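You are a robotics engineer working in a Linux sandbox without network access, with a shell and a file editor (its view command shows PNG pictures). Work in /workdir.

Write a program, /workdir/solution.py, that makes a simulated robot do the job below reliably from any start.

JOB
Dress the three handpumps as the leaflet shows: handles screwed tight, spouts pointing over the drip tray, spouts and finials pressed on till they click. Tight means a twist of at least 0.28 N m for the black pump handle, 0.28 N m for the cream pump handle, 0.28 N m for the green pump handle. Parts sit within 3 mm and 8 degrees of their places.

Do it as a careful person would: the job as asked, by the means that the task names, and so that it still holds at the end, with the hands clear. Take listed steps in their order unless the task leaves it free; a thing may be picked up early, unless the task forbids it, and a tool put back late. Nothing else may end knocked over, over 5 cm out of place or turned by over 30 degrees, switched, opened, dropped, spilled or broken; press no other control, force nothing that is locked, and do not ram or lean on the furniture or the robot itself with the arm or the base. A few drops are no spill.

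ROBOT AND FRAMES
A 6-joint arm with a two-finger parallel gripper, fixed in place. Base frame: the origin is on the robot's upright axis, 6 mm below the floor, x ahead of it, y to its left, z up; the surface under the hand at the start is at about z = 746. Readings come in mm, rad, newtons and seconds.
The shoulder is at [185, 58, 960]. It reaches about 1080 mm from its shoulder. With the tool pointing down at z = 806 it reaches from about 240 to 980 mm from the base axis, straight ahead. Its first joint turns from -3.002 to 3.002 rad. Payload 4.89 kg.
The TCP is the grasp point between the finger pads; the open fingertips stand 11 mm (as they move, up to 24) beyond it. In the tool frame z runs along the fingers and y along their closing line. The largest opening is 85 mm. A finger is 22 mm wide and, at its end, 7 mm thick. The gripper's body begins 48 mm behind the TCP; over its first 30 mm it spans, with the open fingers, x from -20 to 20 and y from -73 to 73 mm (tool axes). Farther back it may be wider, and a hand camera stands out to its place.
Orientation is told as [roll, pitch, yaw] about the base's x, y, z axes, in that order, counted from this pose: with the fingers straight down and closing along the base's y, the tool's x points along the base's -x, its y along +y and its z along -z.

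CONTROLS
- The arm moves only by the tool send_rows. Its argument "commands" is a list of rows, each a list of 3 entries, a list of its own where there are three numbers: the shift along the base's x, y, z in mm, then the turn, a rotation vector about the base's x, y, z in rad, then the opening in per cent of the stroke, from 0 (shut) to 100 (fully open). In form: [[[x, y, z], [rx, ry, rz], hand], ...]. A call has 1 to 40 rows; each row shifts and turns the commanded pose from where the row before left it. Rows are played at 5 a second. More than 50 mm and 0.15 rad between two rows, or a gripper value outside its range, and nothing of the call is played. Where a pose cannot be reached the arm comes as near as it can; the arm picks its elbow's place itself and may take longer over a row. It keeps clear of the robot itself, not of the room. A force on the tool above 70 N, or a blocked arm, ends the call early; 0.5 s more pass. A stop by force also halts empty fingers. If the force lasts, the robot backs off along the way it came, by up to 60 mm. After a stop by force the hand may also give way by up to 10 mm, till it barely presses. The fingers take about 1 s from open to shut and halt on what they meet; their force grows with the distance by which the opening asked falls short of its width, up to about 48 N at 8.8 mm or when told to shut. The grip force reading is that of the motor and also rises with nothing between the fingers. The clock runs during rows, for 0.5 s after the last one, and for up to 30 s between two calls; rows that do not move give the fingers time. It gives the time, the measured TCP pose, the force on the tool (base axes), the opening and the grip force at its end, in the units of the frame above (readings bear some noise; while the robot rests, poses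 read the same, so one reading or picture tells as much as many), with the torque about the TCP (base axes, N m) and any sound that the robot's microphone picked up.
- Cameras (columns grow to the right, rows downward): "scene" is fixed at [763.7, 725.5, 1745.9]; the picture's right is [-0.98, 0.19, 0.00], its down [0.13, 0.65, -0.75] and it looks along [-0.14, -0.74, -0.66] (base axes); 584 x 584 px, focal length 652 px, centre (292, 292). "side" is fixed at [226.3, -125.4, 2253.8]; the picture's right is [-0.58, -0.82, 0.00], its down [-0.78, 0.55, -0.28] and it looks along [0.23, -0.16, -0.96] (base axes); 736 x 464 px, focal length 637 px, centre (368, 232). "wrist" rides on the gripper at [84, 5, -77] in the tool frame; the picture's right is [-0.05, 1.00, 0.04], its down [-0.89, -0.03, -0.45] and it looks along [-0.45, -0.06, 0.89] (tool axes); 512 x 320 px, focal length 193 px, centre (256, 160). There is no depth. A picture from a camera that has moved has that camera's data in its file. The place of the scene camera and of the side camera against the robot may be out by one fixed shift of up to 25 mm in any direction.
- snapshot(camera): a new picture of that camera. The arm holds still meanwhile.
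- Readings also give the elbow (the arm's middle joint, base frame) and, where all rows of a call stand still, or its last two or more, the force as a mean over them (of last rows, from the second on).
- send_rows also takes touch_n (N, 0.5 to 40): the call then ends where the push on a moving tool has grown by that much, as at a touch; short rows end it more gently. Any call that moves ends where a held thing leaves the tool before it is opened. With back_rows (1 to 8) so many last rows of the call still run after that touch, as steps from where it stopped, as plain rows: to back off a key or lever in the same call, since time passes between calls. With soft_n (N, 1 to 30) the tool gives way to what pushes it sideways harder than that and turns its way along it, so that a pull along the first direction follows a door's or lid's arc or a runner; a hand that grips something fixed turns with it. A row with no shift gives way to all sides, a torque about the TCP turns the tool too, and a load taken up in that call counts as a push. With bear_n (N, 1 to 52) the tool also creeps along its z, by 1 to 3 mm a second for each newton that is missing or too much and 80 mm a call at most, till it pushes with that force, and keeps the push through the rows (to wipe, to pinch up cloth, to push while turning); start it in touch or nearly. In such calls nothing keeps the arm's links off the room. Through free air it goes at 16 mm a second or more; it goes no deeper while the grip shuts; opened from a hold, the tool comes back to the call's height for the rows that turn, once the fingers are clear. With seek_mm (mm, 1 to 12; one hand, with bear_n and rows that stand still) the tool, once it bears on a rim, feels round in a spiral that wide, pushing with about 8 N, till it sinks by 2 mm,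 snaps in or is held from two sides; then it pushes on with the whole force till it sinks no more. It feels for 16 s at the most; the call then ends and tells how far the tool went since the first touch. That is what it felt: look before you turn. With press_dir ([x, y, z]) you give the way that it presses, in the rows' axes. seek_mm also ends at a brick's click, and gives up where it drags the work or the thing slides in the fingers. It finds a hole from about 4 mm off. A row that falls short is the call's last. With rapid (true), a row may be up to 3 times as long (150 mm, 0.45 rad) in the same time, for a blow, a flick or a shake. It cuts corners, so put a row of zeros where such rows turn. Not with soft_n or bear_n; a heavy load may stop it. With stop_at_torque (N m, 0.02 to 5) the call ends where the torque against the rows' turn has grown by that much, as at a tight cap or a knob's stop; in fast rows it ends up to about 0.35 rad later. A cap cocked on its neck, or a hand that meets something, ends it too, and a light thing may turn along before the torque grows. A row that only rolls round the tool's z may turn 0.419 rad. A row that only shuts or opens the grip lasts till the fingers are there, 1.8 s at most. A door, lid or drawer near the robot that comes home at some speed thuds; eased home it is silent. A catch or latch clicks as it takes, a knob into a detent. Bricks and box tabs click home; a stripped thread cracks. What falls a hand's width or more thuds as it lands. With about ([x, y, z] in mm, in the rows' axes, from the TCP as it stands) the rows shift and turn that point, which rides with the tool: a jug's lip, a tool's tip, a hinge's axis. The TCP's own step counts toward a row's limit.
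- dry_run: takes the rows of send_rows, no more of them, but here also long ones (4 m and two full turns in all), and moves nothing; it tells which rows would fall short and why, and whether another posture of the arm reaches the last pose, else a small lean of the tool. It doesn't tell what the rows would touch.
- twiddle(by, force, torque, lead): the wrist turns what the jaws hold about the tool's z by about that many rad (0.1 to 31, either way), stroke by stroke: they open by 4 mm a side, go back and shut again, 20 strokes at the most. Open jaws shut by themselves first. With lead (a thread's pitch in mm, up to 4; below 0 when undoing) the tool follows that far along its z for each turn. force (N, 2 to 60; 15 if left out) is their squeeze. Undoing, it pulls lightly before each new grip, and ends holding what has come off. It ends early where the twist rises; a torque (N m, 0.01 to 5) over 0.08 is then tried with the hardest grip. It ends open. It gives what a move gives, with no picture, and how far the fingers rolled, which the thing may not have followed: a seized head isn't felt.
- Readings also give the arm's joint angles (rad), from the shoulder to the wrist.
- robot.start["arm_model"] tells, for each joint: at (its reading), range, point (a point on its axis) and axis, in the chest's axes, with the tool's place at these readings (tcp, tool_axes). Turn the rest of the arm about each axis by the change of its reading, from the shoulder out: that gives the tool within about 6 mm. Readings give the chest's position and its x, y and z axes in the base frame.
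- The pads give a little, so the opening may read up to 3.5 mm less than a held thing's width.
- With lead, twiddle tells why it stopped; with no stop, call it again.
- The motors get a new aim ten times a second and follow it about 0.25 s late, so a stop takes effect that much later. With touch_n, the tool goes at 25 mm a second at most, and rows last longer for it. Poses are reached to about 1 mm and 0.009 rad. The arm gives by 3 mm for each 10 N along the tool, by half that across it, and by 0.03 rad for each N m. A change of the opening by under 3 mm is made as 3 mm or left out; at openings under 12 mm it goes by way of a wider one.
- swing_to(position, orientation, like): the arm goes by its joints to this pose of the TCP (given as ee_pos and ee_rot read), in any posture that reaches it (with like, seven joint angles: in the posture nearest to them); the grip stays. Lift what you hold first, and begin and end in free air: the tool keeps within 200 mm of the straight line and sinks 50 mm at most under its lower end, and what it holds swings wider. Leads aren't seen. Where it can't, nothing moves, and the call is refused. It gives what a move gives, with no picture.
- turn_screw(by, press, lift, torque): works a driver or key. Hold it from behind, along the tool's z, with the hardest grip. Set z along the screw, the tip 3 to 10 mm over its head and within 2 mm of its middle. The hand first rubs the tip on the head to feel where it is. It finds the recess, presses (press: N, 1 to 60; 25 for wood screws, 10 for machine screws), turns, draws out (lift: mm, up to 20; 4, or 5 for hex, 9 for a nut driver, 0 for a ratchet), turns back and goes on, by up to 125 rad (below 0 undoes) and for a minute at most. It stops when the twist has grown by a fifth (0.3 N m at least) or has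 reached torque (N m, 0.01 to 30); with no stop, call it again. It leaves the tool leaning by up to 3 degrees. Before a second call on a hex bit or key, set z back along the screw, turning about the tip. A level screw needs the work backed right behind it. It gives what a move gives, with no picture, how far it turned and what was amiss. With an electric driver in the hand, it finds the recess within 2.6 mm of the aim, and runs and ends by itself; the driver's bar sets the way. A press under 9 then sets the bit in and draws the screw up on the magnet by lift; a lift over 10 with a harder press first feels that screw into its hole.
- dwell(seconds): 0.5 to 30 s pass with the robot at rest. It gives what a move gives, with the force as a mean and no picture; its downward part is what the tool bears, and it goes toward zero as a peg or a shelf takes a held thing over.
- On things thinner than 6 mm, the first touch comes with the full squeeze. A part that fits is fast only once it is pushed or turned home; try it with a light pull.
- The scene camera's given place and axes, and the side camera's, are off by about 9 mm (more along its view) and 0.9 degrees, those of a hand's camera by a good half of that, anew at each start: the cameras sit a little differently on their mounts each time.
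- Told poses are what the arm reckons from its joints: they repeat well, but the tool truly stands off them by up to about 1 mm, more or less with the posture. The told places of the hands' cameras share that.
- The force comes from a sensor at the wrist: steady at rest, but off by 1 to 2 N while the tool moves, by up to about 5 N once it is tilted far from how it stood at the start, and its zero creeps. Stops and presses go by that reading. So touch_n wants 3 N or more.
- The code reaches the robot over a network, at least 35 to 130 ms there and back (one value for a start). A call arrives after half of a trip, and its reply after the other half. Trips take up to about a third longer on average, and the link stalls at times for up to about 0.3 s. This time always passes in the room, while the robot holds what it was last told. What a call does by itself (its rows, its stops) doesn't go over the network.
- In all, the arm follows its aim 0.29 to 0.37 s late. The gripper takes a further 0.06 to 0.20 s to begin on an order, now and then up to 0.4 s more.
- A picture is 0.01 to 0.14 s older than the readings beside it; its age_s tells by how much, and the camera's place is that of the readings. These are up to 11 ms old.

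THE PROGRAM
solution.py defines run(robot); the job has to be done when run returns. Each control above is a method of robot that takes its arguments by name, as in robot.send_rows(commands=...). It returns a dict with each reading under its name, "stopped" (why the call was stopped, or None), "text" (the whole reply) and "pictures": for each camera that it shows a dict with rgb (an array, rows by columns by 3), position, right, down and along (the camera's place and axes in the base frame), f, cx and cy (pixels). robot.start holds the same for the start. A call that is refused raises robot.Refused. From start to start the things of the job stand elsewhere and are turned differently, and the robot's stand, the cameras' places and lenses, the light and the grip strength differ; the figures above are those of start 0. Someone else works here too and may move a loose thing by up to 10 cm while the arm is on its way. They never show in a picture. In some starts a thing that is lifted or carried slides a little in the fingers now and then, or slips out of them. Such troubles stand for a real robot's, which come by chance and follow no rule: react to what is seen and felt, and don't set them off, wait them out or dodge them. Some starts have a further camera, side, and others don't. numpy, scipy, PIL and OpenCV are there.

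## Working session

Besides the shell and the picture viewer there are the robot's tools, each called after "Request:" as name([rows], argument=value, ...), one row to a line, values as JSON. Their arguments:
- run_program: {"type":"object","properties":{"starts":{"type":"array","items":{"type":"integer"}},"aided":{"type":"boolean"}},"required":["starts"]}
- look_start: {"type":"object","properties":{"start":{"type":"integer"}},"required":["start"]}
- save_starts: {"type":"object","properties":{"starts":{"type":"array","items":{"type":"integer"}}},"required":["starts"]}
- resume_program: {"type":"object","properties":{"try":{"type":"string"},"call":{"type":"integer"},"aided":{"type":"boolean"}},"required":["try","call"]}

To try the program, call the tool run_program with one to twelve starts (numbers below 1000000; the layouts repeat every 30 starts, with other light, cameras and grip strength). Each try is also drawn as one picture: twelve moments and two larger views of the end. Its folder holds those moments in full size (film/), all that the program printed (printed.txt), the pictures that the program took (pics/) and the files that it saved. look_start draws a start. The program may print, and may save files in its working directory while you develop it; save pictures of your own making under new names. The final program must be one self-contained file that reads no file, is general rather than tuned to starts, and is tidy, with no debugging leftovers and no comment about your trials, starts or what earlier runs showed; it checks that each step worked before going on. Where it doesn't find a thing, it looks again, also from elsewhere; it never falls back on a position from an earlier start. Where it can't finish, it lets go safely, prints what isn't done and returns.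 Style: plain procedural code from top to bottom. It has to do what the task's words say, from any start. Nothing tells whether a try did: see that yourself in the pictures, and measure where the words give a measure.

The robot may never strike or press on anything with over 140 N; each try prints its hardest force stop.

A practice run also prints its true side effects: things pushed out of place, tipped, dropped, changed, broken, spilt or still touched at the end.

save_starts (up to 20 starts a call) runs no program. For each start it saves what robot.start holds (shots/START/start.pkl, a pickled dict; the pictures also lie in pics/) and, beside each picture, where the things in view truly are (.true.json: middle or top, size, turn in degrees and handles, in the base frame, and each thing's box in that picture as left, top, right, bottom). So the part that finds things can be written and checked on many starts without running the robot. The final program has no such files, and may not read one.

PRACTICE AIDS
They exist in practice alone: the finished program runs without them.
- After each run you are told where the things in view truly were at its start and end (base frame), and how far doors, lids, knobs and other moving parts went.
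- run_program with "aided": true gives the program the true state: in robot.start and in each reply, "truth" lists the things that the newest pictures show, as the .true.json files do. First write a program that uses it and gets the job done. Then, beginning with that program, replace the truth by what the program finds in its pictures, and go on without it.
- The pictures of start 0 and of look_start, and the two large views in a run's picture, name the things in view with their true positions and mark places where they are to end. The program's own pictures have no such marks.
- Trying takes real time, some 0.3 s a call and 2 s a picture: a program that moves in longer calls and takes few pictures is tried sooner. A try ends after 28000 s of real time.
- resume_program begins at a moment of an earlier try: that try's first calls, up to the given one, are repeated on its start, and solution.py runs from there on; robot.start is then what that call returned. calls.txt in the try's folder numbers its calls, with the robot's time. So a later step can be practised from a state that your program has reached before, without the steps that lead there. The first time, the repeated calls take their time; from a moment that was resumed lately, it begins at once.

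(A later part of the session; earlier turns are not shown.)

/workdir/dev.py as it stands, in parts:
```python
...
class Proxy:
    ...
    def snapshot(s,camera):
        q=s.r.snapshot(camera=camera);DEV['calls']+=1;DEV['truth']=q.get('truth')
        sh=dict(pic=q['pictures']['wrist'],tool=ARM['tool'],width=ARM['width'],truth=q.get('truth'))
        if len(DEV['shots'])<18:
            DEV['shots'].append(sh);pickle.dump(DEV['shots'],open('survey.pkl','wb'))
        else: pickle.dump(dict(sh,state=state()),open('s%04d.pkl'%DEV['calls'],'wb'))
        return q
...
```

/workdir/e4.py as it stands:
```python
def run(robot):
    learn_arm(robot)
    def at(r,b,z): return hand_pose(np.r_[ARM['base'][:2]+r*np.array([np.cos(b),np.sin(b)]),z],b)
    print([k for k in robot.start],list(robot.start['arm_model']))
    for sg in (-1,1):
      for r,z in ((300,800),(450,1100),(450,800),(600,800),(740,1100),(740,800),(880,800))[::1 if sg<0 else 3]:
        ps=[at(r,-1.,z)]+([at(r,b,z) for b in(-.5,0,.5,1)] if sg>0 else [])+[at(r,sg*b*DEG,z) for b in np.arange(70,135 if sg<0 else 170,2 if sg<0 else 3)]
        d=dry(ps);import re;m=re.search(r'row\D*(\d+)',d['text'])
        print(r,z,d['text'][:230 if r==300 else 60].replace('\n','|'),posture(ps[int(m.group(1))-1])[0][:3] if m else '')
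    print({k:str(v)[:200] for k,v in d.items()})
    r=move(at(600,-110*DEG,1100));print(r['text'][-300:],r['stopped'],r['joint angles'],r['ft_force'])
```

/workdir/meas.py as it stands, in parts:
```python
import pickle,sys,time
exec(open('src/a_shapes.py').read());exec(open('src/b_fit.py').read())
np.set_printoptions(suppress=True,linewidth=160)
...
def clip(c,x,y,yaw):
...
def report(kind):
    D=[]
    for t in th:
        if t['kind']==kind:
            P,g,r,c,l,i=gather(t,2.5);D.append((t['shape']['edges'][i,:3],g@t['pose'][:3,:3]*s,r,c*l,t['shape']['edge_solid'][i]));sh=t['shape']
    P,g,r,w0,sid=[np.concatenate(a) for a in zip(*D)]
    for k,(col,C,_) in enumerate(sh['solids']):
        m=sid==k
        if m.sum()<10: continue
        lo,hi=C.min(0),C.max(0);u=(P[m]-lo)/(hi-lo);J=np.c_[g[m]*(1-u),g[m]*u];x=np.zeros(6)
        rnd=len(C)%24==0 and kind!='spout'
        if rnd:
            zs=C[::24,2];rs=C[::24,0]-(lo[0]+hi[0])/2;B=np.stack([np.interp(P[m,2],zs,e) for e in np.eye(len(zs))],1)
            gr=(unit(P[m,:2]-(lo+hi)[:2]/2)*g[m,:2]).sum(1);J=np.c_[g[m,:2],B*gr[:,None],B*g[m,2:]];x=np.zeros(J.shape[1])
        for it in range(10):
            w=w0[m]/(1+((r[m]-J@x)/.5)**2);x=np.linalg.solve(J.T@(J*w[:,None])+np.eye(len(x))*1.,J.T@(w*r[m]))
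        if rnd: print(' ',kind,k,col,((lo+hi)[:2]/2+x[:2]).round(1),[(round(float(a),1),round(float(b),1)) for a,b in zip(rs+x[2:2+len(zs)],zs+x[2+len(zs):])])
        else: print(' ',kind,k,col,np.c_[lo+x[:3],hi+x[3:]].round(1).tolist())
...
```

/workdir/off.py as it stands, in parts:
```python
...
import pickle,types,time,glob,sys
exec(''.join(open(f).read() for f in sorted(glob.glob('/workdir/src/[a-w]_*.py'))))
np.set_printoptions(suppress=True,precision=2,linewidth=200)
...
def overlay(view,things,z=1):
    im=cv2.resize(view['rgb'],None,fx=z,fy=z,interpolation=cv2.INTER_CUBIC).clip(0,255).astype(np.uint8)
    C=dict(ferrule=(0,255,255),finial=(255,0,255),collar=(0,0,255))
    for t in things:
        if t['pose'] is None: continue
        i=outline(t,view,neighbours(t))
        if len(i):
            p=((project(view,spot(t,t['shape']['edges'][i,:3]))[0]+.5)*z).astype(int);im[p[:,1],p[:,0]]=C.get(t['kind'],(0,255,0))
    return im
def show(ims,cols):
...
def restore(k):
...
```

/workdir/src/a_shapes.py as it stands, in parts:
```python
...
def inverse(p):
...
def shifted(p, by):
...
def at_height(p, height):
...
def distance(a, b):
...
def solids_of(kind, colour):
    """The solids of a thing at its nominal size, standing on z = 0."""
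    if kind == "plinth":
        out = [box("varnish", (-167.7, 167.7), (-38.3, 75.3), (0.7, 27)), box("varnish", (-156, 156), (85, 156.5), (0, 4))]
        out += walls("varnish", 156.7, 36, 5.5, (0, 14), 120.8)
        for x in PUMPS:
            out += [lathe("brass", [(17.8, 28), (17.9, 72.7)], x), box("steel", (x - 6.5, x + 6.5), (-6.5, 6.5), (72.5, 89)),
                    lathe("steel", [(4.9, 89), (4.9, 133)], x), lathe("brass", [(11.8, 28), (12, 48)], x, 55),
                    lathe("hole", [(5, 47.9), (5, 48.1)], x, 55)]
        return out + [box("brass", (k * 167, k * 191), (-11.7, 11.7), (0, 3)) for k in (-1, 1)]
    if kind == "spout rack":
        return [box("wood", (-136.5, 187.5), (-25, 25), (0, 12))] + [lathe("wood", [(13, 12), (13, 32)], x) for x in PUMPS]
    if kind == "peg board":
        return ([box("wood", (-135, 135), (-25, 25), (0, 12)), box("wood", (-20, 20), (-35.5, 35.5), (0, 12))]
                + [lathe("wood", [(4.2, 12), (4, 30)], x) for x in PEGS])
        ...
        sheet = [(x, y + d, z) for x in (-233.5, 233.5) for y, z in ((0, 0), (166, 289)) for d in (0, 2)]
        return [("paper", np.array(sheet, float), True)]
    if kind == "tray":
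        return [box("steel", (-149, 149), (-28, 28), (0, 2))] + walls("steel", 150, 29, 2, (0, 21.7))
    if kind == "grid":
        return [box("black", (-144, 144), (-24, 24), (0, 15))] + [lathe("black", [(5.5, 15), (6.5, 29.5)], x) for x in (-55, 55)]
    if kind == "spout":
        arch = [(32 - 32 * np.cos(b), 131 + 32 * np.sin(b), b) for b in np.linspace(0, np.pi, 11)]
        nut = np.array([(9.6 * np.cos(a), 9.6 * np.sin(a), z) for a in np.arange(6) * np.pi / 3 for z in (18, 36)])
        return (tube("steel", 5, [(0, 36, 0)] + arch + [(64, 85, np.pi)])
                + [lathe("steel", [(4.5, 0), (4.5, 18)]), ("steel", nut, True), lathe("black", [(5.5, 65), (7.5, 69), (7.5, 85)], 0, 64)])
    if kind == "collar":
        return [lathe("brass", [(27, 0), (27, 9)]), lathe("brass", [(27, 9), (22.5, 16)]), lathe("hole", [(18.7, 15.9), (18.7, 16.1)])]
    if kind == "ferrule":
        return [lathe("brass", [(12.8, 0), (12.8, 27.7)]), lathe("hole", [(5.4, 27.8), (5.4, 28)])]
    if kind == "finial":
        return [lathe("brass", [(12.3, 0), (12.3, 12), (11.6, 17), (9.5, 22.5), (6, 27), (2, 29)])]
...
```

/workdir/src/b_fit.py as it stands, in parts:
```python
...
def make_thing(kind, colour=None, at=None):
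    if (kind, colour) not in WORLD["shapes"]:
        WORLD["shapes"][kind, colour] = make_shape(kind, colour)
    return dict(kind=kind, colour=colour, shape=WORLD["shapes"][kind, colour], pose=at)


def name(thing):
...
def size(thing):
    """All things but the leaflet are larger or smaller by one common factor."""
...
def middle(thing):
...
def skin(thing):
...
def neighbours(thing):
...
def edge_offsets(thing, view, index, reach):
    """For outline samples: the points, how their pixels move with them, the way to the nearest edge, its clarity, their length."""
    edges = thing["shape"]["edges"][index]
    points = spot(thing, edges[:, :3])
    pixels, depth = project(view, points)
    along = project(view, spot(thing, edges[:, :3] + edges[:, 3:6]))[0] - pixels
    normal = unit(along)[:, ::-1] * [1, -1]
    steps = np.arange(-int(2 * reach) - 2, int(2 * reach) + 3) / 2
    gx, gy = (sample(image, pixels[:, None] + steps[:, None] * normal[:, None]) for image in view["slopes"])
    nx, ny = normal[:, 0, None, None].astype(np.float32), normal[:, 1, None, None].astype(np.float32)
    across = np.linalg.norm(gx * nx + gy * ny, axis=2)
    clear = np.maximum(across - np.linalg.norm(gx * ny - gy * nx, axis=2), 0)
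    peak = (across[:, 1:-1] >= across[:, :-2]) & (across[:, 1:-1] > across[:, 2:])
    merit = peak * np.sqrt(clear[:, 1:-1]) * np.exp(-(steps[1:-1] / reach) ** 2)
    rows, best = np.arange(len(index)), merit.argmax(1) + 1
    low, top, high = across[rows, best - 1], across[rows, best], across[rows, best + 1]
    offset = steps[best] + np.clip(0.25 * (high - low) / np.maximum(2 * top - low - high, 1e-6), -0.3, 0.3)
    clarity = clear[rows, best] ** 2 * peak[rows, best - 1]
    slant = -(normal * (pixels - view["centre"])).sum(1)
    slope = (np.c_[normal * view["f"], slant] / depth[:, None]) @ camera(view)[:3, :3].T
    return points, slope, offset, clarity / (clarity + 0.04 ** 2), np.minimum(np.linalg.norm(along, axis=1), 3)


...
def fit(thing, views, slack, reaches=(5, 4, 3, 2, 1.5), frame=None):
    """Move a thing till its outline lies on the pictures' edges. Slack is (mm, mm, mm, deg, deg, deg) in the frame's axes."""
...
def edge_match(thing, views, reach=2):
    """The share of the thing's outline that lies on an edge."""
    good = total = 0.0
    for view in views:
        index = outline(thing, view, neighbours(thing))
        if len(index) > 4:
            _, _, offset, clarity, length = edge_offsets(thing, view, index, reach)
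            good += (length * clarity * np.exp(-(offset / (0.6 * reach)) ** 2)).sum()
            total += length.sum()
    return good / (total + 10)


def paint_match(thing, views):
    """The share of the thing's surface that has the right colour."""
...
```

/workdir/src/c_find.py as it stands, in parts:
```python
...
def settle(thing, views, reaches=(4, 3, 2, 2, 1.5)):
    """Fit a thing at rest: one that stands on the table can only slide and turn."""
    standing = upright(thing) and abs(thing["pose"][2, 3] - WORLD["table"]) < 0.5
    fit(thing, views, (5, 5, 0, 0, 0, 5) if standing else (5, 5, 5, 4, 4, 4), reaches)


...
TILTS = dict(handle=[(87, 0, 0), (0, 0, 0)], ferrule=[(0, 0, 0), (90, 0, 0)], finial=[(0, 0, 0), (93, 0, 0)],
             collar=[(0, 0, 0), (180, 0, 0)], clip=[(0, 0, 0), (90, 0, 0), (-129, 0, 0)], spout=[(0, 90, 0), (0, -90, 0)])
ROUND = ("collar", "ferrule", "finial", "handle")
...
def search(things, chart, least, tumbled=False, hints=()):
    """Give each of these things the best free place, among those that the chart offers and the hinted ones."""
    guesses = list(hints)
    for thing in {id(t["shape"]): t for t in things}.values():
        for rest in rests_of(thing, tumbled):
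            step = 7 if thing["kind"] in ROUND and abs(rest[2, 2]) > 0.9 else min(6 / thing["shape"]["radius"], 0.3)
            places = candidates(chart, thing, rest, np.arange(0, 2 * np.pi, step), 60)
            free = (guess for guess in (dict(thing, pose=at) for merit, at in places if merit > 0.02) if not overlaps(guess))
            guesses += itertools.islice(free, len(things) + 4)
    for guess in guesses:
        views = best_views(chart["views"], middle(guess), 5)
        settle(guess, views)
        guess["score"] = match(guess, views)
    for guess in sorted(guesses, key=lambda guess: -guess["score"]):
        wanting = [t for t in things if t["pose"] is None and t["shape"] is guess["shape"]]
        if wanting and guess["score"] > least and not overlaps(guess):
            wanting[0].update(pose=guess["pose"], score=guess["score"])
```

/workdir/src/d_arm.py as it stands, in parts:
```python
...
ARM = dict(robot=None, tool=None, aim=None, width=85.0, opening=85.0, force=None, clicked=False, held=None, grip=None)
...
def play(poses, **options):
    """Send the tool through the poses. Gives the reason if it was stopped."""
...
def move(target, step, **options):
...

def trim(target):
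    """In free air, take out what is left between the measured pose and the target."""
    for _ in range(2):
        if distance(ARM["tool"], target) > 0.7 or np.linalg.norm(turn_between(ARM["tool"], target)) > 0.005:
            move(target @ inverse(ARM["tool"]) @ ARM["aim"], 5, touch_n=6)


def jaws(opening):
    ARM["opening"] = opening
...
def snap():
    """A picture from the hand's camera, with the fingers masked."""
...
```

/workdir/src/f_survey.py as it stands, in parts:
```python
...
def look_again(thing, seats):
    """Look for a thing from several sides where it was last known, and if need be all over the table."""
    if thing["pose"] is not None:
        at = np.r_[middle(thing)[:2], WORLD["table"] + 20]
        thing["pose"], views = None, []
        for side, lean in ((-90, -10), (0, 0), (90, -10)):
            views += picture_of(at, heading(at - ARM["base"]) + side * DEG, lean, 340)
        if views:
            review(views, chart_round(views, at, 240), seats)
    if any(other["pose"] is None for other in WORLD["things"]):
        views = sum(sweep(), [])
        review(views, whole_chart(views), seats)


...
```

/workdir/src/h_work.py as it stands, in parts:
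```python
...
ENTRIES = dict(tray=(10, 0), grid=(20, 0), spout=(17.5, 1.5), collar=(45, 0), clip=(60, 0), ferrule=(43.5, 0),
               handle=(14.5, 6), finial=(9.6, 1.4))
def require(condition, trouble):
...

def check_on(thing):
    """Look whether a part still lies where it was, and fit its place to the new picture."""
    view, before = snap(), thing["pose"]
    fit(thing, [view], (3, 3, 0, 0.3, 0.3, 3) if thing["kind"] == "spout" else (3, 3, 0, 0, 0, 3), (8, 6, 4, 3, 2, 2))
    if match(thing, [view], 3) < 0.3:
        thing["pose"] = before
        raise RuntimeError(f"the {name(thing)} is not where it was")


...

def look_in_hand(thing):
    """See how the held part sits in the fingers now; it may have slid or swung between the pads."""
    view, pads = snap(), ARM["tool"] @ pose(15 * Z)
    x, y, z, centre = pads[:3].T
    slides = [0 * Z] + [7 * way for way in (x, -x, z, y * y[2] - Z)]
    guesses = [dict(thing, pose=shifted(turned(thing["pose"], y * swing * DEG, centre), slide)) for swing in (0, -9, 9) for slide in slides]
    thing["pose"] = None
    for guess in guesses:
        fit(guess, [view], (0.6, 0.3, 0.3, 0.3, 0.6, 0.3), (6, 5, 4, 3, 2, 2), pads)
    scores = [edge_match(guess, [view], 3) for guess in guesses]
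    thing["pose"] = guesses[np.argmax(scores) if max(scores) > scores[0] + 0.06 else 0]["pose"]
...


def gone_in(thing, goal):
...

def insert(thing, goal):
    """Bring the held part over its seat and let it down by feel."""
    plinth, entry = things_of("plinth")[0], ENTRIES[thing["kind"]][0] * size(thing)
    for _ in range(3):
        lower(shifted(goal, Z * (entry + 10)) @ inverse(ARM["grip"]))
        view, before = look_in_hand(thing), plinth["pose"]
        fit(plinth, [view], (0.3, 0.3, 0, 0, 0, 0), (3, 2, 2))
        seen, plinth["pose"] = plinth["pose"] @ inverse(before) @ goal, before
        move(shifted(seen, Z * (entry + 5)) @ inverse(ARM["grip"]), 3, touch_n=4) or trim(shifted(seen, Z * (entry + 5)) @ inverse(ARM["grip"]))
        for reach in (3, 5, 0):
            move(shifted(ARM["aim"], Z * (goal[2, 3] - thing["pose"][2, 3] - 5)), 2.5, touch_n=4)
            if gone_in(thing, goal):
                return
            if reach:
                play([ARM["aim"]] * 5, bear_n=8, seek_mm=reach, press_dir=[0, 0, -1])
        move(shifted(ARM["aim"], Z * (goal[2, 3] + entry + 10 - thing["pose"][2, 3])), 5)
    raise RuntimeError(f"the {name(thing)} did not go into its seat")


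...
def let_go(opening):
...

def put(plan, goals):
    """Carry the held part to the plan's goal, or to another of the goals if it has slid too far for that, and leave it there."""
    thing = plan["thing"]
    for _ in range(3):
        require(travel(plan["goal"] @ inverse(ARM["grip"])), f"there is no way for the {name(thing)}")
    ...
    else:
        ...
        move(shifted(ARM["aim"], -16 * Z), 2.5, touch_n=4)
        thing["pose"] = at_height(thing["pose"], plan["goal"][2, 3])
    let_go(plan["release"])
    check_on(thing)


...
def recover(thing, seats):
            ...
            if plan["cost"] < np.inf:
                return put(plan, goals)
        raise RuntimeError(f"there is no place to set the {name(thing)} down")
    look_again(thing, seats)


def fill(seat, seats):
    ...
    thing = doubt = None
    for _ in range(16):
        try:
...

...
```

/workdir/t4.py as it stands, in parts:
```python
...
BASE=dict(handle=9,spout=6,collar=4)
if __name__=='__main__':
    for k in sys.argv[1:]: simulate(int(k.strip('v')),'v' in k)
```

View /workdir/v/a.png

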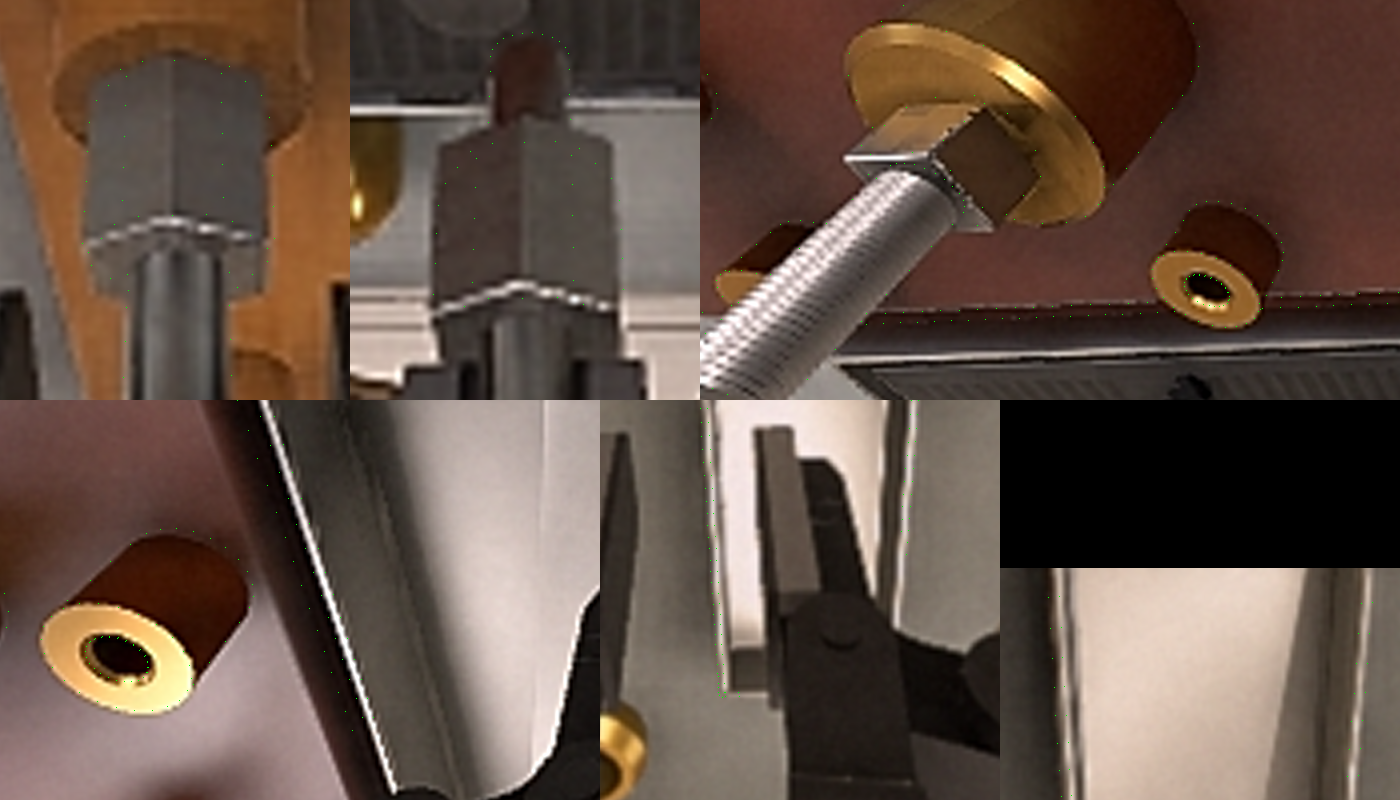

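```bash
cd /workdir
python3 - <<'E'
def sub(f,*pairs):
    s=open('/workdir/src/'+f).read()
    for a,b in zip(pairs[::2],pairs[1::2]):
        assert a in s,(f,a);s=s.replace(a,b)
    open('/workdir/src/'+f,'w').write(s)
def func(f,name,new):
    import re
    s=open('/workdir/src/'+f).read();m=re.search(r'^def %s\(.*?(?=\n\n\n|\Z)'%name,s,re.S|re.M);assert m,name
    open('/workdir/src/'+f,'w').write(s[:m.start()]+new.strip('\n')+(s[m.end():] or '\n') if new else s[:m.start()]+s[m.end()+3:])
import inspect
open('/workdir/ed.py','w').write('''import re
def sub(f,*pairs):
    s=open('/workdir/src/'+f).read()
    for a,b in zip(pairs[::2],pairs[1::2]):
        assert a in s,(f,a);s=s.replace(a,b)
    open('/workdir/src/'+f,'w').write(s)
def func(f,name,new):
    s=open('/workdir/src/'+f).read();m=re.search(r'^def %s\\(.*?(?=\\n\\n\\n|\\Z)'%name,s,re.S|re.M);assert m,name
    open('/workdir/src/'+f,'w').write(s[:m.start()]+new.strip('\\n')+(s[m.end():] or '\\n') if new else s[:m.start()]+s[m.end()+3:])
''')
sub('a_shapes.py','(9.6 * np.cos(a), 9.6 * np.sin(a), z)','(10 * np.sin(a), 10 * np.cos(a), z)','[(17.8, 28), (17.9, 72.7)]','[(17.8, 28), (17.9, 71.5), (16, 73.3)]')
sub('b_fit.py','''    return points, slope, offset, clarity / (clarity + 0.04 ** 2), np.minimum(np.linalg.norm(along, axis=1), 3)''',
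'''    length = np.minimum(np.linalg.norm(along, axis=1), 3) / (1 + (0.9 * view["f"] / depth) ** 3)
    return points, slope, offset, clarity / (clarity + 0.04 ** 2), length''','its clarity, their length."""','its clarity, their weight."""',
'pose=at)','pose=at, views=[])','(total + 10)','(total + 6)')
sub('c_find.py','''wanting[0].update(pose=guess["pose"], score=guess["score"])''','''wanting[0].update(pose=guess["pose"], views=guess["views"], score=guess["score"])''',
'''    fit(thing, views, (5, 5, 0, 0, 0, 5) if standing else (5, 5, 5, 4, 4, 4), reaches)''','''    fit(thing, views, (5, 5, 0, 0, 0, 5) if standing else (5, 5, 5, 4, 4, 4), reaches)
    thing["views"] = views''')
func('d_arm.py','trim','''
def trim(target):
    """In free air, take out what is left between the measured pose and the target."""
    for _ in range(2):
        ARM["aim"] = ARM["tool"]
        if np.hypot(*(ARM["tool"] - target)[:2, 3]) > 0.6 or distance(ARM["tool"], target) > 1:
            move(target, 5, touch_n=6)
''')
func('h_work.py','check_on','''
def check_on(thing):
    """Look whether a part still lies where it was, and refine its place by the new picture."""
    view = snap()
    settle(thing, thing["views"] + [view], (3, 2, 2))
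    require(edge_match(thing, [view], 3) > 0.33 and paint_match(thing, [view]) > 0.08, f"the {name(thing)} is not where it was")
''')
func('h_work.py','look_in_hand','''
def look_in_hand(thing):
    snap()
''')
func('h_work.py','insert','''
def insert(thing, goal):
    """Bring the held part over its seat and let it down by feel."""
    above = shifted(goal, Z * (ENTRIES[thing["kind"]][0] * size(thing) + 6))
    for _ in range(3):
        if not move(above @ inverse(ARM["grip"]), 5, touch_n=5):
            trim(above @ inverse(ARM["grip"]))
        look_in_hand(thing)
        for reach in (3, 5, 0):
            move(shifted(ARM["aim"], Z * (goal[2, 3] - thing["pose"][2, 3] - 5)), 2.5, touch_n=4)
            if gone_in(thing, goal):
                return
            if reach:
                play([ARM["aim"]] * 5, bear_n=8, seek_mm=reach, press_dir=[0, 0, -1])
        move(shifted(ARM["aim"], Z * (above[2, 3] + 10 - thing["pose"][2, 3])), 5)
    raise RuntimeError(f"the {name(thing)} did not go into its seat")
''')
sub('h_work.py','''        thing["pose"] = at_height(thing["pose"], plan["goal"][2, 3])
    let_go(plan["release"])
    check_on(thing)''','''    let_go(plan["release"])
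    if "seat" not in plan:
        thing["pose"] = plan["goal"]''','''                return put(plan, goals)
        raise RuntimeError(f"there is no place to set the {name(thing)} down")
''','''                put(plan, goals)
                break
        require(ARM["held"] is None, f"there is no place to set the {name(thing)} down")
''','''                continue
''','''                doubt = None if "seat" in plan else thing
                continue
''','range(16)','range(10)')
sub('f_survey.py','thing["pose"], views = None, []','views = []')
sub('g_plan.py','[(0, 90, 0), (0, -90, 0)]','[(0, 90, 0), (0, -90, 0), (-55, 0, 0)]')
E
sed -i "s/if len(DEV\['shots'\])<18:/if len(DEV['shots'])<18 and 'thing' not in DEV:/" dev.py
sh mk.sh; cat v/l1 v/l2 | grep -v dz | awk '$1>21||$1==19'; pgrep -af t4.py
cat > t6.py <<'E'
from off import *
# top-down plan of stored worlds
def plan_view(z=.55):
    th=neighbours(None);P=th[0];c=middle(P)[:2];R=P['pose'][:2,:2];im=np.full((420,700,3),70,np.uint8)
    f=lambda p:np.clip(((p[...,:2]-c)@R*[z,-z]+[350,230]).astype(int),0,[699,419])
    C=dict(ferrule=(0,255,255),finial=(255,0,255),collar=(255,160,0),red=(255,0,0),blue=(60,60,255),yellow=(255,255,0),black=(0,0,0),cream=(255,255,255),green=(0,200,0))
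    for t in sorted(th,key=lambda t:middle(t)[2] if t['kind']!='plinth' else 0):
        p=f(skin(t));im[p[:,1],p[:,0]]=C.get(t['colour'] or t['kind'],(150,150,150))
    for r in (400,900,1000):
        a=np.arange(0,6.3,.005);p=f(ARM['base'][:2]+r*np.c_[np.cos(a),np.sin(a)]);im[p[:,1],p[:,0]]=(120,40,40)
    return im
if __name__=='__main__':
    ims=[]
    for k in sys.argv[1:]: restore(int(k));ims.append(plan_view());cv2.putText(ims[-1],k,(5,20),0,.6,(255,255,255))
    show(ims,2)
E
python3 t6.py 9 12 15 19
```

```text
19 54s ASIDE(tray) ferrule c7 0/0 z14 o9 | ASIDE(tray) black handle c11 19/24 z126 o18 | ASIDE(collar) collar c1 12-/12- z5 o18 | cream handle c17 28-/63 z126 o18 | green handle c9 45-/44 z110 o18 NOFLIGHT
22 56s ASIDE(spout) cream handle c8 28-/27- z110 o18 | ASIDE(spout) ferrule c2 12/12 z14 o18 | ferrule c3 0/0 z14 o18 NOFLIGHT NOFLIGHT | FAIL finial
24 35s 
```

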